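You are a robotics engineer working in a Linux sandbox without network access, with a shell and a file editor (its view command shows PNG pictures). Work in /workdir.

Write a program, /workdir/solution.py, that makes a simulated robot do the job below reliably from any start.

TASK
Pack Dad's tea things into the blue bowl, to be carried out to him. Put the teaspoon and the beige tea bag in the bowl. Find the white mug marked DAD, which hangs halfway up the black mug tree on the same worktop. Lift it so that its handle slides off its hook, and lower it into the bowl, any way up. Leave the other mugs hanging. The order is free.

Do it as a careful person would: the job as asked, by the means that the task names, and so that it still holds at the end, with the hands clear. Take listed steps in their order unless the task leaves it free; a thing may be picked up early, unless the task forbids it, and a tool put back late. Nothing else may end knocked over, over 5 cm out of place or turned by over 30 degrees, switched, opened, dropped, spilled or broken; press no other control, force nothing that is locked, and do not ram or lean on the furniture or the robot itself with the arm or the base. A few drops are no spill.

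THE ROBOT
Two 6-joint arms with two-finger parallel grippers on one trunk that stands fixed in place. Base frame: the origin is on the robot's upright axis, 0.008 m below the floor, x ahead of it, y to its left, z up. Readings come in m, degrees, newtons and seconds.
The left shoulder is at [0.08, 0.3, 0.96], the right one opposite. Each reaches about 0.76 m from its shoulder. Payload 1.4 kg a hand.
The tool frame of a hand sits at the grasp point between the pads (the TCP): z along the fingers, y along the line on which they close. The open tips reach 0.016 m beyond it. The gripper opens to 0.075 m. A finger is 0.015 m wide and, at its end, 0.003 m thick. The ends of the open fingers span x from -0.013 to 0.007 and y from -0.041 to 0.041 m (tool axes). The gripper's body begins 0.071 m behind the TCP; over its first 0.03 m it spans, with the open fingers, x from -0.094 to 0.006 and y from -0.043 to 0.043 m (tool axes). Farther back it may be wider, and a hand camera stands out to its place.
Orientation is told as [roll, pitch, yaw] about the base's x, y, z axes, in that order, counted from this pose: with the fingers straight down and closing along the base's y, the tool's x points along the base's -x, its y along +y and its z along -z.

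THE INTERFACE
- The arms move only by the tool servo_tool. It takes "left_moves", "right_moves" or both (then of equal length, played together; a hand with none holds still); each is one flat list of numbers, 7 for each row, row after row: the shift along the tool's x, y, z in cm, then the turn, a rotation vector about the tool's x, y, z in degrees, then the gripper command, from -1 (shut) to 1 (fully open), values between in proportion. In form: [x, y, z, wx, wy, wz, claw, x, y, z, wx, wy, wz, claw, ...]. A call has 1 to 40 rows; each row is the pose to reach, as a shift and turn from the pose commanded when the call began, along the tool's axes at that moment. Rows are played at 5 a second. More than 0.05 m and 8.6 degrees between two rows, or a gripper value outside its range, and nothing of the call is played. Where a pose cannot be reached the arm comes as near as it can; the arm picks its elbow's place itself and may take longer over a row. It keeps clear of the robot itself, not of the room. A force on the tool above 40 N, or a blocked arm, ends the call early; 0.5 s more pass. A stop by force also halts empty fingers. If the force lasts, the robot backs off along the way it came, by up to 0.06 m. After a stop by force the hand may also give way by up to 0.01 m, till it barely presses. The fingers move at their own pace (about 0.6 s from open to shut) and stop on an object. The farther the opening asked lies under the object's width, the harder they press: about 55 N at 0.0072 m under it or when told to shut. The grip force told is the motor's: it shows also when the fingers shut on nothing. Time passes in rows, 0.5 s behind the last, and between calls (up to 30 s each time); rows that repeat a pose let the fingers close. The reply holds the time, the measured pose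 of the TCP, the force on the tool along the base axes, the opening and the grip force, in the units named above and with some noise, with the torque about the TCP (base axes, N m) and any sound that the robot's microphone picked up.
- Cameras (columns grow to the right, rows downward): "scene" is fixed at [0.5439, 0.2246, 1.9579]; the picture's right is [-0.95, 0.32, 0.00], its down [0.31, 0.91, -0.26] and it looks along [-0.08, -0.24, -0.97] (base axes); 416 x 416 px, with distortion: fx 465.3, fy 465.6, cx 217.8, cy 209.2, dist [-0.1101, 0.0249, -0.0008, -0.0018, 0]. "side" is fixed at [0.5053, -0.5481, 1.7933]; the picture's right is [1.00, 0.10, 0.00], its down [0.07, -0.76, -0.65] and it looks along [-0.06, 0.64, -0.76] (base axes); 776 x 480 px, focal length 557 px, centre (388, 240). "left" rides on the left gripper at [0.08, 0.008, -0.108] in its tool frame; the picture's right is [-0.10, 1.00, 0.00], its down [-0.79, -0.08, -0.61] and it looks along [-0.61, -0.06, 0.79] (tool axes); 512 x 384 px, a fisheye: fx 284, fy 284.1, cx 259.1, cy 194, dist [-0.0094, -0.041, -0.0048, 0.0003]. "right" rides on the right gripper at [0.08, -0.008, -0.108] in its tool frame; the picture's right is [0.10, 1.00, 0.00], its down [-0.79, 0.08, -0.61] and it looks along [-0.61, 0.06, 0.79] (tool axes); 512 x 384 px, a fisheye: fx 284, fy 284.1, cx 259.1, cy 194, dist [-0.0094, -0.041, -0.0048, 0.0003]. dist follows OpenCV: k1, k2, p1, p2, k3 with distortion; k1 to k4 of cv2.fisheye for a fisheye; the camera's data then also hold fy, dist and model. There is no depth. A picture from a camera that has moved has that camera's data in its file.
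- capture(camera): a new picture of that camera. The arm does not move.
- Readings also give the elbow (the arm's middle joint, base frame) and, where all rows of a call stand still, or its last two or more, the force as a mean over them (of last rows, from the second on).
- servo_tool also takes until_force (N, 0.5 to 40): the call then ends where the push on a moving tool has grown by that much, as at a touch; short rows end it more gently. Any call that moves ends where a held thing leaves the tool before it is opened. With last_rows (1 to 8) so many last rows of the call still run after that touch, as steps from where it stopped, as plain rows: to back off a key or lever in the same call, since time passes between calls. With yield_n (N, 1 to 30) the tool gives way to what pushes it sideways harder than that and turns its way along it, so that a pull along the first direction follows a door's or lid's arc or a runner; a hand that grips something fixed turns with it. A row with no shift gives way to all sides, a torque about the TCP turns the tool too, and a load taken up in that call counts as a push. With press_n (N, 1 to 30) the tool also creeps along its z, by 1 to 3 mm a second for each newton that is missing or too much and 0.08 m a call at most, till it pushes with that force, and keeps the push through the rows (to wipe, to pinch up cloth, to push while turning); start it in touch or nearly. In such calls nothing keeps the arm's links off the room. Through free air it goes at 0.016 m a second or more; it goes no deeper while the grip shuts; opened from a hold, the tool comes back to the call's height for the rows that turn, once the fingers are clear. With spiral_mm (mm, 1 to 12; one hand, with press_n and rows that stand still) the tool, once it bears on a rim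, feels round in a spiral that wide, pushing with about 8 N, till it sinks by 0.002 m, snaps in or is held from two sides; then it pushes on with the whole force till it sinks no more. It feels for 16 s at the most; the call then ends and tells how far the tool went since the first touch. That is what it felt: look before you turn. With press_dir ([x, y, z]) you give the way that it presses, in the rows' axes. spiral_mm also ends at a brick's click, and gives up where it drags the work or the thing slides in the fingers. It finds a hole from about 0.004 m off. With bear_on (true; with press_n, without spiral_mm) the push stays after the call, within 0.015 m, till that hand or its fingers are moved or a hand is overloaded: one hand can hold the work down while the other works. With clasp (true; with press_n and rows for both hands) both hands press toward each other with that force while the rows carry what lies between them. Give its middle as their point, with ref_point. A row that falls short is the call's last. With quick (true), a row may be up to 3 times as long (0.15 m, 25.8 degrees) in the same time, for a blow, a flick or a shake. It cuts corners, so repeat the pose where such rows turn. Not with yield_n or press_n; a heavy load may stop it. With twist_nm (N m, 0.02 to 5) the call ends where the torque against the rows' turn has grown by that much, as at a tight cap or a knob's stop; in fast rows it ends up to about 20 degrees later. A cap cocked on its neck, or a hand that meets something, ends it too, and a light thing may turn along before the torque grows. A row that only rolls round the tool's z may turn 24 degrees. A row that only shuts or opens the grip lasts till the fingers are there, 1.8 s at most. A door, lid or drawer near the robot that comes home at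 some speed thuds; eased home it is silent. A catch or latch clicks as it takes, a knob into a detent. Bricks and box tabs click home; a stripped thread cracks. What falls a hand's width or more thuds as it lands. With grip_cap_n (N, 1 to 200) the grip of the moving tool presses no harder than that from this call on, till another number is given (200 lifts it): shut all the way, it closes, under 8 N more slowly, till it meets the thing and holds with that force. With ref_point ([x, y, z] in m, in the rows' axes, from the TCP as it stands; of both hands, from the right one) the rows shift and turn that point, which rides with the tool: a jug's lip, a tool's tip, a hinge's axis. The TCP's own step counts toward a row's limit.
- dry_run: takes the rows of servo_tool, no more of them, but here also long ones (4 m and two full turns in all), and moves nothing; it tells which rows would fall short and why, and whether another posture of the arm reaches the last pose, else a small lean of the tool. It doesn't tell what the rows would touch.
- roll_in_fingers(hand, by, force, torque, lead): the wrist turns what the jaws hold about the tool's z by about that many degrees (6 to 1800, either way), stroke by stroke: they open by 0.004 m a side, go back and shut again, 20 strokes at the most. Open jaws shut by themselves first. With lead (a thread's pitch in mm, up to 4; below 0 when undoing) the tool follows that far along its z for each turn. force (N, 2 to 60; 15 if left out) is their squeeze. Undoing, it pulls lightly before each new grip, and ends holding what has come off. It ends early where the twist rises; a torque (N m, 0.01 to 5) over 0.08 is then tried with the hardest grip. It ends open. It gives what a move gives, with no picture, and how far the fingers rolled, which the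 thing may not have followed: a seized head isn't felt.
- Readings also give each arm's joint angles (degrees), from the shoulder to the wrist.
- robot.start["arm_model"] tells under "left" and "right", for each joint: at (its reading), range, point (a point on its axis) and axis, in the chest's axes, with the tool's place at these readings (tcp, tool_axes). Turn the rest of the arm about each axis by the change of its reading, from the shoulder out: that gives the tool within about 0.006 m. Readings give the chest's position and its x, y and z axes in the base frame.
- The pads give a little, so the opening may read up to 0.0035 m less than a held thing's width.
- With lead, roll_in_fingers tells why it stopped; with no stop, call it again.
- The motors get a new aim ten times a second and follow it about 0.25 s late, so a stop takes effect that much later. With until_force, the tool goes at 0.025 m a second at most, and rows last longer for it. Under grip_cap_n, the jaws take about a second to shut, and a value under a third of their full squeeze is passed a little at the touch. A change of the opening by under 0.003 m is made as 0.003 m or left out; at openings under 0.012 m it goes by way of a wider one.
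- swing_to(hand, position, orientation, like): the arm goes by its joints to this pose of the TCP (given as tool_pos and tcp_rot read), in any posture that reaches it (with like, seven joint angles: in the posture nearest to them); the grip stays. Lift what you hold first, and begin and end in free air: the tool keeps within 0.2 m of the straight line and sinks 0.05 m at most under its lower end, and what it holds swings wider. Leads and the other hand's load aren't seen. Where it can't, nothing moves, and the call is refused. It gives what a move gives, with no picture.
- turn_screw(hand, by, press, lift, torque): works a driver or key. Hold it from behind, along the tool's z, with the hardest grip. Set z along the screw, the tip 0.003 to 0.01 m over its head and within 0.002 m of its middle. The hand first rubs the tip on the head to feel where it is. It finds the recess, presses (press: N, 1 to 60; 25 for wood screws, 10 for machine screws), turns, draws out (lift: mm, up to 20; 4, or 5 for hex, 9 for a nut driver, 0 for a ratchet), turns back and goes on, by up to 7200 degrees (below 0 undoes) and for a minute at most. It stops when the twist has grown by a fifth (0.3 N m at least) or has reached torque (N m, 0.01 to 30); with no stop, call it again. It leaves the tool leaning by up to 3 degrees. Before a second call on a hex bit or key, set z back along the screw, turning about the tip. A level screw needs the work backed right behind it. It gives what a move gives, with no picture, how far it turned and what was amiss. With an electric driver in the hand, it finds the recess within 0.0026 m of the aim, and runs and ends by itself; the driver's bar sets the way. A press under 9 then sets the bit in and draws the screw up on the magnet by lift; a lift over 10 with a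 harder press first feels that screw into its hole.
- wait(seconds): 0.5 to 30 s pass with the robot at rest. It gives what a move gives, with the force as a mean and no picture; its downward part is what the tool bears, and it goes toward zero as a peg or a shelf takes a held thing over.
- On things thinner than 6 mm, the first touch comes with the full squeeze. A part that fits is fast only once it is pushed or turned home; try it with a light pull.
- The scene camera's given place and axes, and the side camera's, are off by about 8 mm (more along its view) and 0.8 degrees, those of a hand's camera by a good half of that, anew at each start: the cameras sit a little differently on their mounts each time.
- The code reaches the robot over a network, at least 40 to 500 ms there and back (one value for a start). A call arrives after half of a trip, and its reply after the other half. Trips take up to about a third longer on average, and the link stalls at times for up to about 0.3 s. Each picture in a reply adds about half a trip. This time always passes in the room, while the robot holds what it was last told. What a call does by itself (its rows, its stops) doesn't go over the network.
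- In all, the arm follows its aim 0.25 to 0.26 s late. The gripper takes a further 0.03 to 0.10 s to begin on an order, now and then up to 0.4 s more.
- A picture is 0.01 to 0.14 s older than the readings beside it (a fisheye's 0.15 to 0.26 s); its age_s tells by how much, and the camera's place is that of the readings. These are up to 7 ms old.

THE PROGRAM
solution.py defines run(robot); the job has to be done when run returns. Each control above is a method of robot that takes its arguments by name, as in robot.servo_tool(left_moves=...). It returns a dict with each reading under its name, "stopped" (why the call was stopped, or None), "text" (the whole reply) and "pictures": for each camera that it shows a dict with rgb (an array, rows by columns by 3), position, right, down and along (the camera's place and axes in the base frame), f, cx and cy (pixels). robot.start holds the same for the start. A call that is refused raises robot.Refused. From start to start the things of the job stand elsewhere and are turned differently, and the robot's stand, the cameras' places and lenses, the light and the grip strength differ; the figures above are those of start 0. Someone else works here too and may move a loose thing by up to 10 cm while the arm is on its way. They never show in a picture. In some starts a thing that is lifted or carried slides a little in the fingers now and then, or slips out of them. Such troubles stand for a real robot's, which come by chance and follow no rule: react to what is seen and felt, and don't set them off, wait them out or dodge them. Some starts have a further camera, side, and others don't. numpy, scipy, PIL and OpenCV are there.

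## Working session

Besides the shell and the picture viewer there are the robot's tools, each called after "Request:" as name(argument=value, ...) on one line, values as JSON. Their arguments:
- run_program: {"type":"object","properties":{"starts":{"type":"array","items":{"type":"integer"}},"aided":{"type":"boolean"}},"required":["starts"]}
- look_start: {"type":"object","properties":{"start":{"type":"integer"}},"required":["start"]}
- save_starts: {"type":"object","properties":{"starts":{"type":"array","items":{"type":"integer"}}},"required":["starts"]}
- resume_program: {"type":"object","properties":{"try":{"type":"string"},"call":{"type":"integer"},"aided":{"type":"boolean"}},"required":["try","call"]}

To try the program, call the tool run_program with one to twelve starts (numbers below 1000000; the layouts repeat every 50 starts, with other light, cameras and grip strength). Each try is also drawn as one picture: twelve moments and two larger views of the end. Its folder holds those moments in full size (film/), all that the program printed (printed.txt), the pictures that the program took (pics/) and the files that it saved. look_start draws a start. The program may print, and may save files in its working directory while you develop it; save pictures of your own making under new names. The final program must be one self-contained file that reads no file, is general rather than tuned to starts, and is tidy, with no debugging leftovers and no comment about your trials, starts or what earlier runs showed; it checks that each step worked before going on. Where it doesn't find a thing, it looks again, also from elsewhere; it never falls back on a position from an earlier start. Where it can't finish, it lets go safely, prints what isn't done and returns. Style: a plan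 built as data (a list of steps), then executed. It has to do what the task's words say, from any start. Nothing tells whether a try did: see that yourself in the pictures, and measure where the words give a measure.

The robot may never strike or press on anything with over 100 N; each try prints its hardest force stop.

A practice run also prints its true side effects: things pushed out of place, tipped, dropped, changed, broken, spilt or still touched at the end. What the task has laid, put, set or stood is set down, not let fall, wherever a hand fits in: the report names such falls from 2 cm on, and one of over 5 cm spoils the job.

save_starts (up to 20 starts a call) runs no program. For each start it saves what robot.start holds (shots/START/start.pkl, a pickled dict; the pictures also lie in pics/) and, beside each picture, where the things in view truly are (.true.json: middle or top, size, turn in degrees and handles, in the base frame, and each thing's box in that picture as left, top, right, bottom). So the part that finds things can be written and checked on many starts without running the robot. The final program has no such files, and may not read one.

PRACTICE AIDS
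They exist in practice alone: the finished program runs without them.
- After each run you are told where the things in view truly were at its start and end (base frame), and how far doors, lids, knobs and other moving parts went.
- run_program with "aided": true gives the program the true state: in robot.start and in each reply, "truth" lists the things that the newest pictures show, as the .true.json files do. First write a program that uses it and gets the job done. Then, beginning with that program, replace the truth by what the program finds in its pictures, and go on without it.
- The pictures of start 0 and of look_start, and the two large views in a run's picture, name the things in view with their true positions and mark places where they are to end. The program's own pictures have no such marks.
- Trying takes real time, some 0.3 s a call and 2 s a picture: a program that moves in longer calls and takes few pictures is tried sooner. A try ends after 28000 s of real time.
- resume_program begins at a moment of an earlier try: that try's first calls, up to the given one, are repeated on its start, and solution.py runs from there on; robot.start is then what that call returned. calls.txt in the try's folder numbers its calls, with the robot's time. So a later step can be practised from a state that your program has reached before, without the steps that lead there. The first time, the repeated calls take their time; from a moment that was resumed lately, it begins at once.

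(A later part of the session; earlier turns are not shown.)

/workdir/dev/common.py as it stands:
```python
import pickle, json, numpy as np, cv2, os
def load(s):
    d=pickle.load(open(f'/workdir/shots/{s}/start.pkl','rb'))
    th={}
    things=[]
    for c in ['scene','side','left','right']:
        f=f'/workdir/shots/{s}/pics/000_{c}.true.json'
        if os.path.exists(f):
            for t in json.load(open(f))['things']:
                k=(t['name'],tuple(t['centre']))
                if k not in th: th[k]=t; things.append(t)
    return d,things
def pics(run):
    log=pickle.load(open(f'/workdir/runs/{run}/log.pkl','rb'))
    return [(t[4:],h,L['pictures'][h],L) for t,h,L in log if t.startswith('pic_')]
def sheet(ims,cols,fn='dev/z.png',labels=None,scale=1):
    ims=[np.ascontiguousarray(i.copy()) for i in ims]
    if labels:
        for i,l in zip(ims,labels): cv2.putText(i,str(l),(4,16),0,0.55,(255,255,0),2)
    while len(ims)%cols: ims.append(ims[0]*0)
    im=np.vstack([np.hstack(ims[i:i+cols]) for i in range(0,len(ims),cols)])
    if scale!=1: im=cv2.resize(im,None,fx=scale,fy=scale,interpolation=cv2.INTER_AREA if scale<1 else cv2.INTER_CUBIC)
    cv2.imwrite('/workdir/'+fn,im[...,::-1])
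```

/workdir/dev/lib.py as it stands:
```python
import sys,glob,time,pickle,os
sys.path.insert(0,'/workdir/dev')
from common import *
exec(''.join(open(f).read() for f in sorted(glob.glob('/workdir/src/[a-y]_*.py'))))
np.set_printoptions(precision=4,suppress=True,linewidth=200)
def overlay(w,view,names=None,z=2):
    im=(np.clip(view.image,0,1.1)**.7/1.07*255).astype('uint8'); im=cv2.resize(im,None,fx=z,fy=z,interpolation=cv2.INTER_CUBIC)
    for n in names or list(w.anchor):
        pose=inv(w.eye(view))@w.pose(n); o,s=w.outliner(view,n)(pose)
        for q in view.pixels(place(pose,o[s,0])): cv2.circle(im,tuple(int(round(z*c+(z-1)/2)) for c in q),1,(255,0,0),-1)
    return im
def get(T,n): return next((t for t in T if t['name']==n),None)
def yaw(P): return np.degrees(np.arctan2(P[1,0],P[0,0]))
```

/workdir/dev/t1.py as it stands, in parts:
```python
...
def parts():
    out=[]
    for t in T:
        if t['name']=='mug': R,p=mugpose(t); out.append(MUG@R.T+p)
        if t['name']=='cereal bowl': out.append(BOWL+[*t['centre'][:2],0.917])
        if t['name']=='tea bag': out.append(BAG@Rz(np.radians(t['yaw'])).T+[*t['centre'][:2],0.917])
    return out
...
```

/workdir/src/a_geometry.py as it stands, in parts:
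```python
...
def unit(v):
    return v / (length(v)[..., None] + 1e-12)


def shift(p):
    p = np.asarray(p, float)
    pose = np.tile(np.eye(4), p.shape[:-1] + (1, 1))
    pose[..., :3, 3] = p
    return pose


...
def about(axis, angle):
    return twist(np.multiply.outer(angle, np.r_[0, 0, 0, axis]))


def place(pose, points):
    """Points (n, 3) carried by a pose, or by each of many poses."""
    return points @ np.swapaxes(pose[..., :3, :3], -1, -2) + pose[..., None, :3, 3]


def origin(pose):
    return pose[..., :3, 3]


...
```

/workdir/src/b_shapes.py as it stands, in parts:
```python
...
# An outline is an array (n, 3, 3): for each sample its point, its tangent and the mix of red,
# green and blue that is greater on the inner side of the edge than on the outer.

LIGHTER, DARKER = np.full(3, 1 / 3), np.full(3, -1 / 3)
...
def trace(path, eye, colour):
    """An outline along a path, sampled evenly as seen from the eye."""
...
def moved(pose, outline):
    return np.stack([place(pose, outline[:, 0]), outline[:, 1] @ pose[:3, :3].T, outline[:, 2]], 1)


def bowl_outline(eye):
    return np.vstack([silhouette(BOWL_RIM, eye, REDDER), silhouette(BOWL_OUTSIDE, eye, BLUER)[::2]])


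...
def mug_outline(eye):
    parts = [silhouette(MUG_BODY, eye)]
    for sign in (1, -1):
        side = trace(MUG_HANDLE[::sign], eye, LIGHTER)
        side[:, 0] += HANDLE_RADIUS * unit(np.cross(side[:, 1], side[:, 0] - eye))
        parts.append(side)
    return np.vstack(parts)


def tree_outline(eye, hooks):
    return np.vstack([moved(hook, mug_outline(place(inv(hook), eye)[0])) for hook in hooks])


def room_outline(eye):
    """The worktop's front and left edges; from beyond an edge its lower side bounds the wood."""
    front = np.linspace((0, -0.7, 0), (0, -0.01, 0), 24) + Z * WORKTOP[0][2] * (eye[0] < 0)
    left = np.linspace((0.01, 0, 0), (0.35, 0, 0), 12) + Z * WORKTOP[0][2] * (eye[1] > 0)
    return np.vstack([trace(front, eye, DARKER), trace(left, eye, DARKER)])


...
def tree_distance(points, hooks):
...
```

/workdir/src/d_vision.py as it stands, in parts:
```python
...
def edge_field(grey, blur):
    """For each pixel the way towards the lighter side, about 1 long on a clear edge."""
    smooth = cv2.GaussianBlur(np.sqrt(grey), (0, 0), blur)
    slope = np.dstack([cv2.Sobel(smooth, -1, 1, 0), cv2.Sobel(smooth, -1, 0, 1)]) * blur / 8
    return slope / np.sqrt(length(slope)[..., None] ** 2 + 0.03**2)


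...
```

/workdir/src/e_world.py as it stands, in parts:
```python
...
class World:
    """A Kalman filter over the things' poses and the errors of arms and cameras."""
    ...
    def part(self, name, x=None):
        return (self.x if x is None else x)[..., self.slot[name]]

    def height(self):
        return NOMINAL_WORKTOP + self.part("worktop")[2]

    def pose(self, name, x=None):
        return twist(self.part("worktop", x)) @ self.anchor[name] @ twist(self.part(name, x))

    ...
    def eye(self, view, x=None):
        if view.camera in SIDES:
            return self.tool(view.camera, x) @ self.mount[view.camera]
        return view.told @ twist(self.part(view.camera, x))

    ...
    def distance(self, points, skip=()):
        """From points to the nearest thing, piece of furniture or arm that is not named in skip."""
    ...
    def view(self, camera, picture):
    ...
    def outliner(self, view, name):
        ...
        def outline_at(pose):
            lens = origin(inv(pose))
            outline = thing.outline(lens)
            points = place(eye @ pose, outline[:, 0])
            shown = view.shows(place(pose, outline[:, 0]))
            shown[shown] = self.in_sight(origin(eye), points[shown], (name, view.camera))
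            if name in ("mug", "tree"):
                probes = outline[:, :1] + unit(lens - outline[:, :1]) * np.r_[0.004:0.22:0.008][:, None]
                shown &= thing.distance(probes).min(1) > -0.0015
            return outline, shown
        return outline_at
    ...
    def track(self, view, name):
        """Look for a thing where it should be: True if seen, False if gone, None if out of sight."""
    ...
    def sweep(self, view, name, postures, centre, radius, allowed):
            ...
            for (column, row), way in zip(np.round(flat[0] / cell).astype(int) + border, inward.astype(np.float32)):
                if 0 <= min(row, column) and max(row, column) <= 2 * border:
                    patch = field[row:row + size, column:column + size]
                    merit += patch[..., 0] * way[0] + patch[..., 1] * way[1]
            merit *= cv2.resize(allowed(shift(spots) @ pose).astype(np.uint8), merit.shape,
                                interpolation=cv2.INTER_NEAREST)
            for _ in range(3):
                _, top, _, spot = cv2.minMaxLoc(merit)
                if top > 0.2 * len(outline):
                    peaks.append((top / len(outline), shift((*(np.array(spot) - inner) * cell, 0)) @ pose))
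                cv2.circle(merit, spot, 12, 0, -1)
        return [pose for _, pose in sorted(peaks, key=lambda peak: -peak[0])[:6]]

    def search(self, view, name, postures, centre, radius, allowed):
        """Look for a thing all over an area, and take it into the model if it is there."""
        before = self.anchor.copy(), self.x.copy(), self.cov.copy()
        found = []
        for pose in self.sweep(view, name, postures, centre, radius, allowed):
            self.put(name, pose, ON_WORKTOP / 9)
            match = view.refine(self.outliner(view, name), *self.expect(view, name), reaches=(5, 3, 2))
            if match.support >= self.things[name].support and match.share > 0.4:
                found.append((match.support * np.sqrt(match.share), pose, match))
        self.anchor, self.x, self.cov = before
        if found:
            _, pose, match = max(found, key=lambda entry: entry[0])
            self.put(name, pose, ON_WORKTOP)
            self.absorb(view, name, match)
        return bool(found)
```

```bash
cd /workdir; cat > dev/u1.py <<'EOF'
from lib import *
ims=[]
for s in [int(a) for a in sys.argv[1:]]:
    st,T=load(s); t0=time.time(); w=World(st); v=w.view('scene',st['pictures']['scene'])
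    anyw=lambda P:np.ones(P.shape[:-2],bool)
    ok=w.search(v,'bowl',[np.eye(4)],np.array([.55,0]),.4,anyw); t1=time.time()
    b=origin(w.pose('bowl'))
    def al(P):
        c=np.einsum('...ji,...j->...i',P[...,:3,:3],b-origin(P)); return (c[...,0]>.03)&(c[...,0]<.25)&(c[...,1]<-.03)&(c[...,1]>-.45)
    ok2=w.search(v,'room',about(Z,np.arange(-60,61,3.)),b+[-.05,.15,0],.3,al)
    R=w.pose('room'); turn=R.copy(); turn[:3,3]=0
    ok3=w.search(v,'tree',[turn],place(R,np.array([.32,-.1,0]))[0],.12,anyw)
    def free(P):
        p=origin(P)+[0,0,.012]; r=place(inv(R),p.reshape(-1,3)).reshape(p.shape)
        return (r[...,0]>0)&(r[...,1]<0)&(w.distance(p,('worktop','left','right','tea bag','teaspoon'))>.003)
    c=place(R,np.array([.12,-.3,0]))[0]
    ok4=w.search(v,'tea bag',about(Z,np.arange(0,90,15.)),c,.35,free); t2=time.time()
    ok5=w.search(v,'teaspoon',about(Z,np.arange(0,360,6.)),c,.35,free); t3=time.time()
    d=get(T,'microwave door'); out=f"{s:3d} {ok:d}{ok2:d}{ok3:d}{ok4:d}{ok5:d} t {t2-t0:.1f} {t3-t2:.1f}"
    R=w.pose('room'); e=origin(w.pose('bowl'))-get(T,'cereal bowl')['centre']; out+=f" yaw {yaw(R):5.1f} z {1000*(w.height()-get(T,'cereal bowl')['foot_top_z'][0]):3.0f}"
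    if d: out+=f" door {place(inv(R),np.array(d['pivot'])+e)[0,:2].round(3)}"
    m=[t for t in T if t['name']=='mug' and t['centre'][2]>1.07 and t['centre'][2]<1.14 and abs(t['yaw'])>90]
    if m and ok3: out+=f" tree {place(inv(R),origin(w.pose('tree')))[0,:2].round(3)} dad {((place(w.pose('tree')@HOOKS[0],np.array([.0185,0,.046]))[0]-m[0]['centre']-e)[:2]*1000).round()}"
    for n,k in(('tea bag',90),('teaspoon',360)):
        t=get(T,n)
        if n in w.anchor and t: out+=f" {n[3:]} {((origin(w.pose(n))-t['centre']-e)[:2]*1000).round()} {(yaw(w.pose(n))-t['yaw']+k/2)%k-k/2:.0f}"
    print(out,flush=True); ims.append(overlay(w,v,z=1))
sheet(ims[:20],5)
EOF
python3 dev/u1.py $(seq 0 26) > /tmp/a.txt & python3 dev/u1.py $(seq 27 50) 88 100 138 > /tmp/b.txt; wait; cat /tmp/a.txt /tmp/b.txt
```

```text
  0 11111 t 0.9 0.7 yaw   0.6 z  -5 door [ 0.182 -0.304] tree [ 0.295 -0.085] dad [-4.  0.]  bag [-4. -2.] -0 spoon [3. 0.] 2
  1 11111 t 0.8 0.8 yaw   4.7 z   2 door [ 0.183 -0.304] tree [ 0.297 -0.099] dad [-2. -1.]  bag [-3. -2.] 0 spoon [ 0. -0.] 0
  2 11011 t 0.8 0.6 yaw  -0.9 z   0 door [ 0.18  -0.304]  bag [ 0. -1.] 2 spoon [-0. -1.] -0
  3 11111 t 0.8 0.7 yaw  -5.9 z   5 door [ 0.18  -0.304] tree [ 0.329 -0.133] dad [ 0. -2.]  bag [ 0. -2.] 1 spoon [1. 2.] -1
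  4 11111 t 0.8 0.7 yaw   1.0 z   1 door [ 0.181 -0.304] tree [ 0.295 -0.091] dad [ 1. -2.]  bag [ 0. -1.] -0 spoon [0. 1.] -0
  5 11111 t 0.8 0.7 yaw  -5.9 z  -1 door [ 0.183 -0.307] tree [ 0.298 -0.101] dad [-2.  1.]  bag [-4.  1.] 3 spoon [ 1. -1.] 2
  6 11111 t 0.8 0.7 yaw   2.4 z   6 door [ 0.184 -0.304] tree [ 0.296 -0.074] dad [ 0. -2.]  bag [-0. -2.] 2 spoon [-2.  1.] -1
  7 11111 t 0.8 0.7 yaw   1.1 z   6 door [ 0.184 -0.334] tree [ 0.298 -0.085] dad [ 1. -2.]  bag [-1. -1.] 1 spoon [-2. -1.] -0
  8 11111 t 0.8 0.7 yaw  -1.2 z  -1 door [ 0.181 -0.306] tree [ 0.347 -0.133] dad [-1.  1.]  bag [-2. -1.] 3 spoon [2. 1.] 1
  9 11111 t 0.8 0.7 yaw  -5.4 z  10 door [ 0.181 -0.302] tree [ 0.331 -0.133] dad [ 6. -7.]  bag [ 7. -1.] -0 spoon [-4.  1.] -1
 10 11111 t 0.8 0.7 yaw   3.0 z   4 door [ 0.182 -0.304] tree [ 0.296 -0.1  ] dad [-1. -1.]  bag [-1. -1.] 2 spoon [-0.  1.] 0
 11 11111 t 0.8 0.7 yaw   3.8 z   0 door [ 0.18  -0.306] tree [ 0.295 -0.074] dad [-1.  0.]  bag [-2. -2.] 6 spoon [3. 2.] 1
 12 11011 t 0.7 0.6 yaw   6.1 z   4 door [ 0.18  -0.307]  bag [-2.  0.] -0 spoon [ 3. -1.] 2
 13 11111 t 0.8 0.7 yaw  -2.6 z   0 door [ 0.181 -0.304] tree [ 0.297 -0.156] dad [-1.  0.]  bag [-2. -2.] 2 spoon [ 4. -1.] 1
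 14 11111 t 0.8 0.7 yaw   4.9 z  10 door [ 0.182 -0.306] tree [ 0.296 -0.095] dad [-1. -1.]  bag [-2. -1.] 1 spoon [-0.  1.] 1
 15 11111 t 0.8 0.7 yaw  -3.7 z   1 door [ 0.183 -0.305] tree [ 0.298 -0.098] dad [ 0. -1.]  bag [-1. -0.] 0 spoon [-2.  1.] -0
 16 11111 t 0.8 0.7 yaw  -3.7 z  -6 door [ 0.185 -0.305] tree [ 0.298 -0.17 ] dad [ 0. -1.]  bag [-2. -0.] -0 spoon [-1.  1.] 0
 17 11111 t 0.8 0.7 yaw   2.2 z  -3 door [ 0.183 -0.304] tree [ 0.298 -0.093] dad [ 1. -1.]  bag [-1. -0.] -2 spoon [-1. -0.] -0
 18 11111 t 0.9 0.7 yaw  -5.5 z   5 door [ 0.184 -0.307] tree [ 0.298 -0.174] dad [-1.  2.]  bag [-3.  2.] 1 spoon [-0.  1.] 1
 19 11011 t 0.8 0.5 yaw   1.2 z  -2 door [ 0.185 -0.306]  bag [-2.  0.] -0 spoon [-2. -1.] 0
 20 11111 t 0.8 0.7 yaw  -5.2 z   2 door [ 0.184 -0.304] tree [ 0.297 -0.097] dad [-1. -3.]  bag [-1. -2.] -1 spoon [-0. -0.] -0
 21 11111 t 0.8 0.7 yaw   2.5 z   2 door [ 0.186 -0.303] tree [ 0.299 -0.07 ] dad [ 3. -3.]  bag [ 0. -2.] -1 spoon [-4. -2.] -1
 22 11011 t 0.8 0.5 yaw   0.6 z  -3 door [ 0.181 -0.304]  bag [-0. -0.] -2 spoon [-0.  1.] -0
 23 11111 t 0.8 0.7 yaw   0.7 z   8 door [ 0.182 -0.305] tree [ 0.296 -0.073] dad [ 2. -2.]  bag [ 1. -1.] -1 spoon [-1.  0.] -0
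 24 11111 t 0.8 0.7 yaw  -0.9 z   5 door [ 0.183 -0.305] tree [ 0.297 -0.167] dad [ 1. -1.]  bag [ 1. -0.] -1 spoon [-1.  0.] -1
 25 11011 t 0.7 0.6 yaw  -6.5 z   7 door [ 0.183 -0.306]  bag [-2. -0.] 0 spoon [-2. -1.] -0
 26 11111 t 0.8 0.8 yaw  -7.4 z   4 door [ 0.182 -0.305] tree [ 0.295 -0.077] dad [ 1. -1.]  bag [ 0. -2.] -2 spoon [-1.  0.] -0
 27 11011 t 1.1 0.6 yaw   7.6 z  -7 door [ 0.181 -0.307]  bag [-2.  1.] 1 spoon [ 3. -2.] 0
 28 11011 t 0.8 0.6 yaw   5.1 z  -3 door [ 0.185 -0.308]  bag [-2.  0.] 1 spoon [-2. -0.] 1
 29 11011 t 0.8 0.6 yaw  -5.4 z  -1 door [ 0.187 -0.305]  bag [1. 0.] -1 spoon [-4. -2.] -2
 30 11111 t 0.7 0.7 yaw   2.2 z   4 door [ 0.184 -0.306] tree [ 0.298 -0.089] dad [ 1. -3.]  bag [ 0. -1.] 0 spoon [-2. -1.] -1
 31 11111 t 0.8 0.7 yaw   1.9 z   0 door [ 0.182 -0.307] tree [ 0.297 -0.073] dad [-3.  1.]  bag [-5.  1.] 2 spoon [2. 1.] 1
 32 11111 t 0.8 0.7 yaw  -5.2 z  12 door [ 0.181 -0.303] tree [ 0.318 -0.132] dad [ 2. -2.]  bag [ 2. -3.] 1 spoon [ 1. -1.] 1
 33 11011 t 0.8 0.5 yaw   2.5 z   0 door [ 0.183 -0.307]  bag [-1.  0.] -1 spoon [-0. -4.] -0
 34 11111 t 0.8 0.7 yaw   7.1 z  12 door [ 0.183 -0.305] tree [ 0.297 -0.159] dad [-2. -0.]  bag [-3. -2.] -0 spoon [0. 1.] 0
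 35 11111 t 0.8 0.7 yaw  -0.0 z   2 door [ 0.182 -0.306] tree [ 0.298 -0.074] dad [-0. -1.]  bag [-2. -1.] -1 spoon [ 1. -0.] 0
 36 11111 t 0.8 0.7 yaw   4.0 z   0 door [ 0.182 -0.304] tree [ 0.297 -0.164] dad [ 1. -1.]  bag [ 2. -2.] -2 spoon [-0.  0.] -1
 37 11011 t 0.9 0.6 yaw  -0.4 z  10 door [ 0.181 -0.303]  bag [ 1. -2.] 2 spoon [-0.  1.] -1
 38 11011 t 0.8 0.6 yaw  49.9 z   2  bag [ 2. -1.] 0 spoon [0. 3.] -0
 39 11111 t 0.8 0.7 yaw   3.2 z   5 door [ 0.179 -0.304] tree [ 0.295 -0.09 ] dad [-1. -0.]  bag [ 0. -1.] -0 spoon [4. 2.] 1
 40 11111 t 0.8 0.7 yaw  -4.3 z  -4 door [ 0.182 -0.307] tree [ 0.298 -0.105] dad [-2.  1.]  bag [-4.  1.] 1 spoon [2. 1.] 1
 41 11111 t 0.8 0.7 yaw   2.2 z   0 door [ 0.179 -0.307] tree [ 0.343 -0.135] dad [-1.  2.]  bag [-2. -2.] 1 spoon [4. 1.] 1
 42 11111 t 0.9 0.7 yaw  -3.4 z   5 door [ 0.182 -0.303] tree [ 0.337 -0.133] dad [-1. -2.]  bag [-0. -3.] 1 spoon [-0. -1.] 0
 43 11011 t 0.8 0.5 yaw  44.7 z   0  bag [ 0. -2.] -2 spoon [ 0. -3.] -1
 44 11011 t 0.8 0.6 yaw  -4.5 z   7 door [ 0.182 -0.308]  bag [-4.  1.] 0 spoon [ 1. -3.] 0
 45 11011 t 0.8 0.6 yaw   0.6 z  -5 door [ 0.183 -0.306]  bag [-3. -1.] 0 spoon [ 0. -1.] 0
 46 11111 t 0.8 0.7 yaw  -1.5 z  -3 door [ 0.183 -0.304] tree [ 0.299 -0.163] dad [ 3. -2.]  bag [2. 1.] -3 spoon [-4.  1.] -0
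 47 11111 t 0.8 0.7 yaw  -0.7 z  -7 door [ 0.183 -0.306] tree [ 0.297 -0.076] dad [-1. -1.]  bag [-3.  0.] 1 spoon [-1.  2.] -0
 48 11111 t 0.8 0.7 yaw  -0.3 z   7 door [ 0.184 -0.304] tree [ 0.268 -0.133] dad [-1. -2.]  bag [-2. -2.] 1 spoon [-3. -0.] -0
 49 11111 t 0.8 0.7 yaw  -3.6 z  -1 door [ 0.184 -0.304] tree [ 0.297 -0.058] dad [-1. -2.]  bag [-3. -1.] -4 spoon [-2. -1.] 0
 50 11111 t 0.8 0.7 yaw  -0.7 z  -3 door [ 0.183 -0.303] tree [ 0.297 -0.085] dad [ 2. -2.]  bag [ 0. -1.] -1 spoon [-2.  1.] 0
 88 11011 t 0.8 0.6 yaw  49.1 z  -4  bag [ 2. -0.] -1 spoon [-1. -1.] -1
100 11111 t 0.8 0.7 yaw  -1.1 z  -0 door [ 0.184 -0.302] tree [ 0.296 -0.086] dad [ 1. -4.]  bag [-0. -3.] -2 spoon [-4.  1.] -0
138 11011 t 0.8 0.6 yaw  48.8 z  -2  bag [ 3. -1.] -1 spoon [-1. -2.] -1
```

```bash
cd /workdir; sed -i 's/sheet(ims\[:20\],5)/sheet(ims[:20],4)/' dev/u1.py; python3 dev/u1.py 7 2 12 19 22 25 27 38 > /dev/null
```

```text
(no output)
```

View /workdir/dev/z.png

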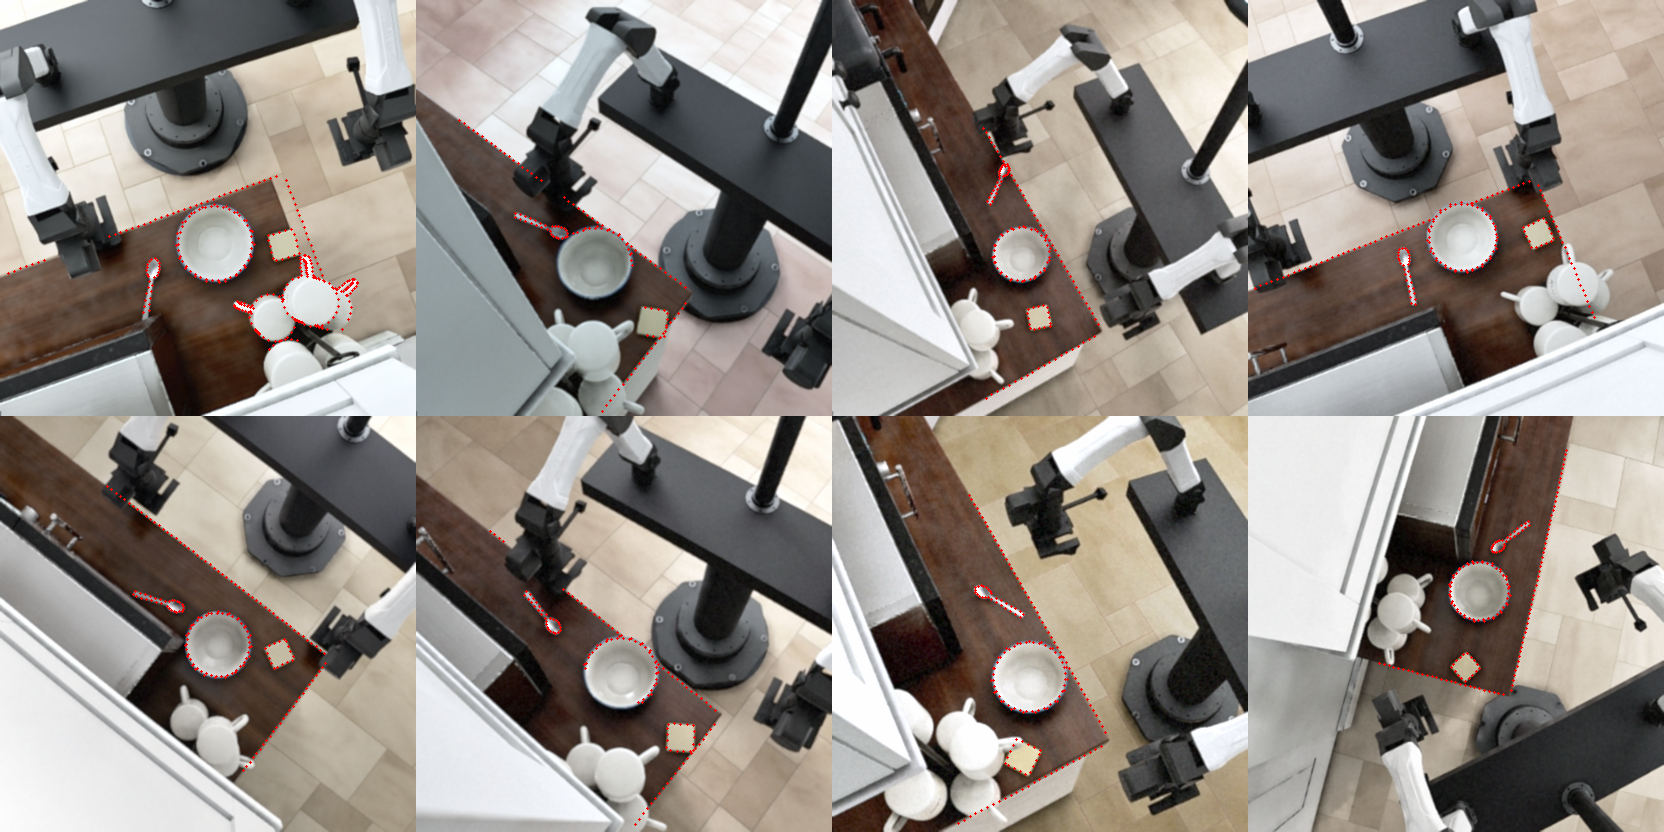

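```bash
cd /workdir; python3 - <<'EOF'
import re
def sub(f,a,b,n=1):
    s=open(f).read(); assert a in s,(f,a); open(f,'w').write(s.replace(a,b))
B='src/b_shapes.py'; E='src/e_world.py'; D='src/d_vision.py'
sub(B,"""# green and blue that is greater on the inner side of the edge than on the outer.""","""# green and blue that is greater on the inner side of the edge than on the outer. A smaller mix
# asks for a stronger edge.""")
sub(B,"""    return np.vstack([trace(front, eye, DARKER), trace(left, eye, DARKER)])""","""    return np.vstack([trace(front, eye, DARKER / 3), trace(left, eye, DARKER / 3)])""")
sub(B,"""        parts.append(side)
    return np.vstack(parts)""","""        parts.append(side)
    return unhidden(np.vstack(parts), eye, mug_distance)""")
sub(B,"""    return np.vstack([moved(hook, mug_outline(place(inv(hook), eye)[0])) for hook in hooks])""","""    mugs = np.vstack([moved(hook, mug_outline(place(inv(hook), eye)[0])) for hook in hooks])
    return unhidden(mugs, eye, lambda points: tree_distance(points, hooks))""")
sub(B,"""def bowl_outline(eye):""","""def unhidden(outline, eye, distance):
    \"\"\"The part of an outline that the thing itself does not hide.\"\"\"
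    probes = outline[:, :1] + unit(eye - outline[:, :1]) * np.r_[0.004:0.22:0.008][:, None]
    return outline[distance(probes).min(1) > -0.0015]


def bowl_outline(eye):""")
sub(E,"""            lens = origin(inv(pose))
            outline = thing.outline(lens)
""","""            outline = thing.outline(origin(inv(pose)))
""")
sub(E,"""            if name in ("mug", "tree"):
                probes = outline[:, :1] + unit(lens - outline[:, :1]) * np.r_[0.004:0.22:0.008][:, None]
                shown &= thing.distance(probes).min(1) > -0.0015
""","")
sub(D,"+ 0.03**2)","+ 0.05**2)")
sub(E,"if top > 0.2 * len(outline):","if top > 0.12 * len(outline):")
sub(E,"match.share > 0.4:","match.share > 0.35:")
EOF
python3 dev/u1.py $(seq 0 26) > /tmp/a.txt & python3 dev/u1.py $(seq 27 50) 88 100 138 > /tmp/b.txt; wait; cat /tmp/a.txt /tmp/b.txt | cut -c1-105 | grep -vE "11111 .*door \[ 0.1[78]. *-0.30"
cat > dev/u2.py <<'EOF'
from lib import *
import t5
ALL,S=pickle.load(open('/workdir/dev/all.pkl','rb'))
anyw=lambda P:np.ones(P.shape[:-2],bool)
def begin(st):
    w=World(st); v=w.view('scene',st['pictures']['scene'])
    w.search(v,'bowl',[np.eye(4)],np.array([.55,0]),.4,anyw)
    b=origin(w.pose('bowl'))
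    def al(P):
        c=np.einsum('...ji,...j->...i',P[...,:3,:3],b-origin(P)); return (c[...,0]>.03)&(c[...,0]<.25)&(c[...,1]<-.03)&(c[...,1]>-.45)
    w.search(v,'room',about(Z,np.arange(-60,61,3.)),b+[-.05,.15,0],.3,al)
    R=w.pose('room'); turn=R.copy(); turn[:3,3]=0
    w.search(v,'tree',[turn],place(R,np.array([.32,-.1,0]))[0],.12,anyw)
    def free(P):
        p=origin(P)+[0,0,.012]; r=place(inv(R),p.reshape(-1,3)).reshape(p.shape)
        return (r[...,0]>0)&(r[...,1]<0)&(w.distance(p,('worktop','left','right','tea bag','teaspoon'))>.003)
    c=place(R,np.array([.12,-.3,0]))[0]
    w.search(v,'tea bag',about(Z,np.arange(0,90,15.)),c,.35,free)
    w.search(v,'teaspoon',about(Z,np.arange(0,360,6.)),c,.35,free)
    return w
for k,s in enumerate([1,8,15,20]):
    if str(s) not in sys.argv[1:]: continue
    run=f'007_start{s}'; log=pickle.load(open(f'/workdir/runs/{run}/log.pkl','rb')); w=begin(log[0][2]); ims=[]
    for j,((n,h,pic,L),tv) in enumerate(zip(pics(run),ALL[26*k:])):
        if j%13>5: continue
        w.reply=L['reading']; t0=time.time(); v=w.view(h,pic); TE=shift(tv.pos); TE[:3,:3]=tv.R
        def err(nm):
            t=get(tv.T,{'bowl':'cereal bowl'}.get(nm,nm)); p=np.r_[t['centre'][:2],tv.z]
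            return ((place(inv(w.eye(v)),origin(w.pose(nm)))-place(inv(TE),p))[0]*1000).round()
        pre=err('bowl'); r={nm:w.track(v,nm) for nm in list(w.anchor)}
        print(s,h,n,''.join({True:'+',False:'X',None:'.'}[x] for x in r.values()),f'{time.time()-t0:.1f}s pre',pre,[err(nm).tolist() for nm in('bowl','tea bag','teaspoon')],'z',round(1000*(w.height()-tv.z),1),w.part(h).round(1))
        ims.append(overlay(w,v,z=1)[:300])
    sheet(ims,4)
EOF
cd dev; python3 u2.py 8 15 20 1
```

```text
  2 11011 t 0.8 0.6 yaw  -0.8 z   0 door [ 0.181 -0.304]  bag [ 0. -1.] 2 spoon [-0. -1.] -0
 12 11011 t 0.8 0.6 yaw   6.0 z   3 door [ 0.18  -0.307]  bag [-2.  0.] -0 spoon [ 3. -0.] 2
 22 11011 t 0.8 0.6 yaw   0.6 z  -3 door [ 0.181 -0.304]  bag [-0. -0.] -2 spoon [-0.  1.] -0
 25 11011 t 0.8 0.5 yaw  -6.4 z   7 door [ 0.183 -0.306]  bag [-2. -0.] 0 spoon [-2. -1.] -0
 38 11111 t 1.0 0.8 yaw  49.9 z   0 tree [ 0.349 -0.135] dad [1. 0.]  bag [ 1. -0.] 0 spoon [1. 2.] -0
 43 11011 t 0.9 0.6 yaw  44.7 z   0  bag [ 0. -2.] -2 spoon [ 0. -3.] -1
 44 11011 t 0.9 0.6 yaw  -4.4 z   7 door [ 0.183 -0.308]  bag [-4.  1.] 0 spoon [ 1. -3.] 0
 45 11011 t 0.8 0.6 yaw   0.5 z  -5 door [ 0.183 -0.307]  bag [-3. -1.] 0 spoon [ 0. -0.] 0
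 88 11111 t 0.9 0.7 yaw  49.2 z  -4 tree [ 0.349 -0.134] dad [ 2. -1.]  bag [ 2. -0.] -1 spoon [-1. -1.] 
138 11011 t 0.8 0.6 yaw  48.8 z  -2  bag [ 3. -1.] -1 spoon [-1. -2.] -1
1 left 0 ++++. 0.4s pre [ 4. -7.  7.] [[1.0, 0.0, -1.0], [1.0, 1.0, -3.0], [2.0, -1.0, -1.0]] z -1.1 [-0.3  1.3 -0.6 -0.  -1.1  1.5]
1 left 1 +++++ 0.4s pre [-0.  3. -1.] [[1.0, 0.0, -1.0], [-0.0, 1.0, -3.0], [1.0, -0.0, -1.0]] z -4.7 [-0.4  1.1  0.1 -0.3 -1.3  1.6]
1 left 2 ++++. 0.5s pre [3. 0. 0.] [[1.0, -0.0, 1.0], [-0.0, 0.0, -1.0], [1.0, -1.0, -0.0]] z -5.0 [-0.2  0.9  0.1  0.  -1.1  2. ]
1 left 3 +++.+ 0.3s pre [ 1. -3. -2.] [[1.0, -1.0, 1.0], [-1.0, 1.0, 0.0], [-0.0, -0.0, 1.0]] z -4.3 [-0.3  0.6  0.2  0.3 -1.4  1.7]
1 left 4 +.++. 0.5s pre [-0. -2.  1.] [[0.0, -1.0, -0.0], [0.0, 0.0, -0.0], [-1.0, 0.0, -2.0]] z -2.5 [-0.3  0.3  0.3  0.6 -1.3  1.7]
1 left 5 ++.++ 0.2s pre [-1.  1.  0.] [[0.0, -1.0, -1.0], [1.0, 1.0, -2.0], [-0.0, -0.0, 0.0]] z -2.3 [-0.3 -0.1  0.7  0.5 -1.3  1.7]
1 right 0 +++.. 0.4s pre [4. 6. 3.] [[-0.0, -1.0, -0.0], [0.0, -0.0, -2.0], [0.0, -1.0, -2.0]] z -2.4 [ 0.2 -1.   0.7 -0.7 -0.4  0.1]
1 right 1 ..++. 0.4s pre [ 1. -8.  1.] [[-0.0, -4.0, 2.0], [0.0, -1.0, 1.0], [-0.0, -6.0, 1.0]] z -2.4 [ 0.3 -0.1  0.1 -0.7 -0.6 -0.2]
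1 right 2 +++.+ 0.5s pre [3. 1. 0.] [[0.0, -0.0, 0.0], [1.0, -0.0, -1.0], [0.0, 0.0, -1.0]] z -2.2 [ 0.3 -0.2  0.3 -1.  -0.8 -0.3]
1 right 3 +.+++ 0.4s pre [-2. -2. -1.] [[-0.0, -1.0, 1.0], [0.0, -0.0, -1.0], [-0.0, -1.0, -1.0]] z -2.2 [ 0.3 -0.1  0.3 -1.  -0.8 -0.3]
1 right 4 +.+.+ 0.4s pre [-1. -2. -0.] [[-1.0, -1.0, 1.0], [-1.0, 0.0, -1.0], [-0.0, -0.0, -1.0]] z -2.0 [ 0.4 -0.1  0.3 -1.  -0.6 -0.2]
1 right 5 ++++. 0.4s pre [ 1. -0.  2.] [[1.0, -0.0, 2.0], [-0.0, -0.0, -0.0], [-0.0, -0.0, 0.0]] z -2.0 [ 0.5 -0.2  0.3 -0.9 -0.5 -0.2]
8 left 0 ++++. 0.4s pre [ 5. -3.  5.] [[-0.0, -1.0, 1.0], [1.0, -2.0, 1.0], [2.0, -1.0, 1.0]] z -2.6 [ 0.   0.2 -0.1  0.3 -0.8 -0. ]
8 left 1 +.+.+ 0.5s pre [-0. -2.  0.] [[-0.0, -1.0, 1.0], [0.0, -1.0, -1.0], [-1.0, -0.0, -3.0]] z -2.2 [-0.   0.   0.   0.4 -0.8  0.3]
8 left 2 +.+.+ 0.5s pre [ 0. -2.  1.] [[-0.0, -1.0, 1.0], [1.0, -2.0, -0.0], [-2.0, -1.0, -3.0]] z -1.7 [-0.  -0.  -0.   0.5 -0.7  0.3]
8 left 3 +++.+ 0.5s pre [-2. -0.  3.] [[0.0, -1.0, 2.0], [1.0, -3.0, 1.0], [-2.0, 0.0, -2.0]] z -2.0 [-0.  -0.2  0.2  0.4 -0.9  0.3]
8 left 4 ++.++ 0.2s pre [ 0. -3.  0.] [[1.0, -1.0, -1.0], [-0.0, 1.0, -1.0], [-1.0, 1.0, -1.0]] z -0.5 [-0.  -0.6  0.6  0.4 -0.8  0.3]
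8 left 5 ++++. 0.5s pre [ 2. -1.  2.] [[1.0, -0.0, 2.0], [-1.0, -0.0, 1.0], [-1.0, 2.0, 1.0]] z -0.4 [ 0.1 -0.6  0.7  0.3 -0.6  0.3]
8 right 0 ++++. 0.4s pre [ 1. -0. -0.] [[-0.0, -1.0, -0.0], [1.0, -2.0, 1.0], [3.0, 1.0, -3.0]] z 0.4 [-0.1 -0.3  0.4 -0.6 -1.8 -2.3]
8 right 1 ++++. 0.4s pre [2. 1. 1.] [[-1.0, 0.0, -1.0], [1.0, -0.0, -0.0], [3.0, 1.0, -4.0]] z 0.1 [-0.1 -0.1  0.3 -0.8 -2.  -2.4]
8 right 2 ++++. 0.4s pre [-2. -1. -2.] [[-1.0, -1.0, 1.0], [0.0, -1.0, 2.0], [3.0, -0.0, -2.0]] z -0.3 [-0.2 -0.4  0.9 -0.9 -2.  -2.4]
8 right 3 +++++ 0.5s pre [ 1. -0.  1.] [[-1.0, -0.0, 2.0], [1.0, -2.0, 2.0], [1.0, -0.0, -2.0]] z -0.5 [-0.2 -0.4  0.8 -0.9 -2.1 -2.4]
8 right 4 +++.. 0.5s pre [-1.  1.  3.] [[-0.0, -0.0, 1.0], [0.0, -2.0, 0.0], [-2.0, -0.0, -2.0]] z -0.5 [-0.3 -0.4  0.8 -0.8 -2.  -2.4]
8 right 5 +++.+ 0.4s pre [ 1. -1.  1.] [[0.0, 0.0, 2.0], [-0.0, -2.0, 2.0], [-1.0, -0.0, -2.0]] z -0.7 [-0.2 -0.3  0.7 -0.7 -2.  -2.3]
15 left 0 ++++. 0.4s pre [-9. 11. 20.] [[-1.0, -1.0, 3.0], [-0.0, -0.0, -1.0], [0.0, -3.0, 4.0]] z 0.8 [-0.2  0.2 -0.2 -0.6 -1.2 -3.1]
15 left 1 +++.. 0.5s pre [-0. -0.  0.] [[-0.0, -1.0, 1.0], [1.0, -1.0, -1.0], [2.0, -3.0, -2.0]] z -2.3 [-0.4  0.2  0.2 -0.5 -1.5 -3.4]
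15 left 2 +++.+ 0.5s pre [ 1. -1.  0.] [[1.0, -0.0, 1.0], [0.0, -1.0, -1.0], [-1.0, -1.0, -3.0]] z -3.2 [-0.6  0.2  0.3 -0.5 -1.8 -3.6]
15 left 3 +.+.+ 0.5s pre [-1. -1. -0.] [[-0.0, -1.0, 1.0], [0.0, 0.0, -2.0], [-1.0, -1.0, -3.0]] z -3.6 [-0.7  0.1  0.6 -0.7 -1.8 -3.7]
15 left 4 +++++ 0.6s pre [0. 1. 4.] [[-0.0, -2.0, 2.0], [-1.0, -0.0, 0.0], [-1.0, 0.0, 1.0]] z -3.9 [-0.6  0.1  0.7 -0.9 -1.7 -3.6]
15 left 5 +++++ 0.2s pre [ 1. -1.  2.] [[0.0, -1.0, 2.0], [-2.0, -1.0, 1.0], [-0.0, 1.0, 0.0]] z -3.9 [-0.7  0.2  0.7 -0.9 -1.8 -3.6]
15 right 0 +.++. 0.4s pre [-3. -3. -5.] [[-0.0, -0.0, 0.0], [2.0, 0.0, 1.0], [3.0, 0.0, -3.0]] z -4.0 [ 0.   0.  -0.   0.3  1.8  3.5]
15 right 1 ..+.. 0.5s pre [ 3. -4.  2.] [[-0.0, -4.0, 3.0], [1.0, -3.0, 1.0], [1.0, -4.0, -1.0]] z -4.0 [ 0.4  0.3 -0.2  0.1  2.1  3.6]
15 right 2 +++++ 0.5s pre [0. 1. 1.] [[-1.0, 0.0, -1.0], [1.0, 1.0, -2.0], [2.0, -0.0, -5.0]] z -3.4 [ 0.3  0.2 -0.  -0.1  1.9  3.6]
15 right 3 +.+.+ 0.4s pre [-2. -2.  0.] [[-1.0, -1.0, 2.0], [1.0, -1.0, -0.0], [1.0, -1.0, -1.0]] z -3.3 [ 0.4  0.3  0.  -0.2  1.9  3.6]
15 right 4 +.+.+ 0.4s pre [-1. -2. -0.] [[-1.0, -0.0, 1.0], [-1.0, -1.0, -1.0], [0.0, -1.0, -1.0]] z -3.0 [ 0.4  0.3 -0.  -0.1  2.   3.7]
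15 right 5 +++.+ 0.5s pre [0. 1. 2.] [[0.0, 0.0, 1.0], [-1.0, -1.0, -0.0], [-1.0, -1.0, -3.0]] z -2.8 [ 0.5  0.3 -0.1  0.1  2.   3.8]
20 left 0 ++++. 0.4s pre [11. -8.  4.] [[1.0, 0.0, 0.0], [1.0, 0.0, -1.0], [1.0, -0.0, -0.0]] z -2.0 [-0.1  1.  -0.7  0.8 -1.1  1.8]
20 left 1 +++++ 0.5s pre [2. 0. 2.] [[0.0, -0.0, 1.0], [-0.0, 0.0, -1.0], [0.0, -1.0, -0.0]] z -2.9 [ 0.1  0.9 -0.4  0.7 -1.   1.9]
20 left 2 +++.+ 0.5s pre [ 2. -2. -1.] [[1.0, -1.0, 2.0], [-0.0, -1.0, 2.0], [-1.0, -1.0, 0.0]] z -4.4 [-0.2  0.7  0.   0.8 -1.5  1.4]
20 left 3 +.+.+ 0.5s pre [-1. -3.  1.] [[-1.0, -1.0, 1.0], [-1.0, -0.0, -0.0], [-1.0, -1.0, -1.0]] z -4.0 [-0.1  0.6 -0.1  1.  -1.3  1.7]
20 left 4 ++.++ 0.2s pre [0. 1. 2.] [[0.0, -1.0, -1.0], [1.0, 1.0, -1.0], [-1.0, 1.0, -1.0]] z -2.2 [-0.2  0.2  0.1  1.1 -1.2  1.6]
20 left 5 ++.++ 0.3s pre [ 1. -1.  0.] [[1.0, -1.0, 0.0], [1.0, 0.0, -1.0], [-0.0, 1.0, 0.0]] z -2.4 [-0.2  0.3  0.1  1.1 -1.2  1.6]
20 right 0 ++++. 0.4s pre [16. -3. -9.] [[-0.0, -2.0, -0.0], [0.0, -0.0, -1.0], [1.0, -3.0, -2.0]] z -2.5 [-0.3 -0.3  0.1  1.1 -0.7  3.1]
20 right 1 ++.++ 0.3s pre [ 2. -1.  6.] [[1.0, -1.0, 4.0], [0.0, -1.0, 3.0], [1.0, -2.0, 0.0]] z -2.3 [-0.1 -0.2  0.1  0.9 -0.6  3.1]
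20 right 2 +++++ 0.5s pre [ 2. -4.  4.] [[0.0, -0.0, 1.0], [0.0, -0.0, -0.0], [0.0, -1.0, -1.0]] z -2.7 [-0.2  0.7 -0.2  0.5 -1.   2.9]
20 right 3 +.+.+ 0.5s pre [ 0. -4. -0.] [[-0.0, -1.0, 2.0], [-1.0, -1.0, -1.0], [0.0, -1.0, -0.0]] z -3.1 [-0.1  0.7 -0.   0.4 -0.9  3. ]
20 right 4 +.+.+ 0.4s pre [-1. -3.  0.] [[-0.0, -1.0, 1.0], [-2.0, -0.0, 0.0], [-0.0, -0.0, -1.0]] z -2.8 [-0.   0.6  0.   0.4 -0.9  3.1]
20 right 5 +++++ 0.4s pre [ 2. -1.  2.] [[1.0, -0.0, 1.0], [-0.0, -0.0, 1.0], [-0.0, -1.0, -1.0]] z -2.3 [ 0.   0.6 -0.   0.5 -0.8  3.1]
```

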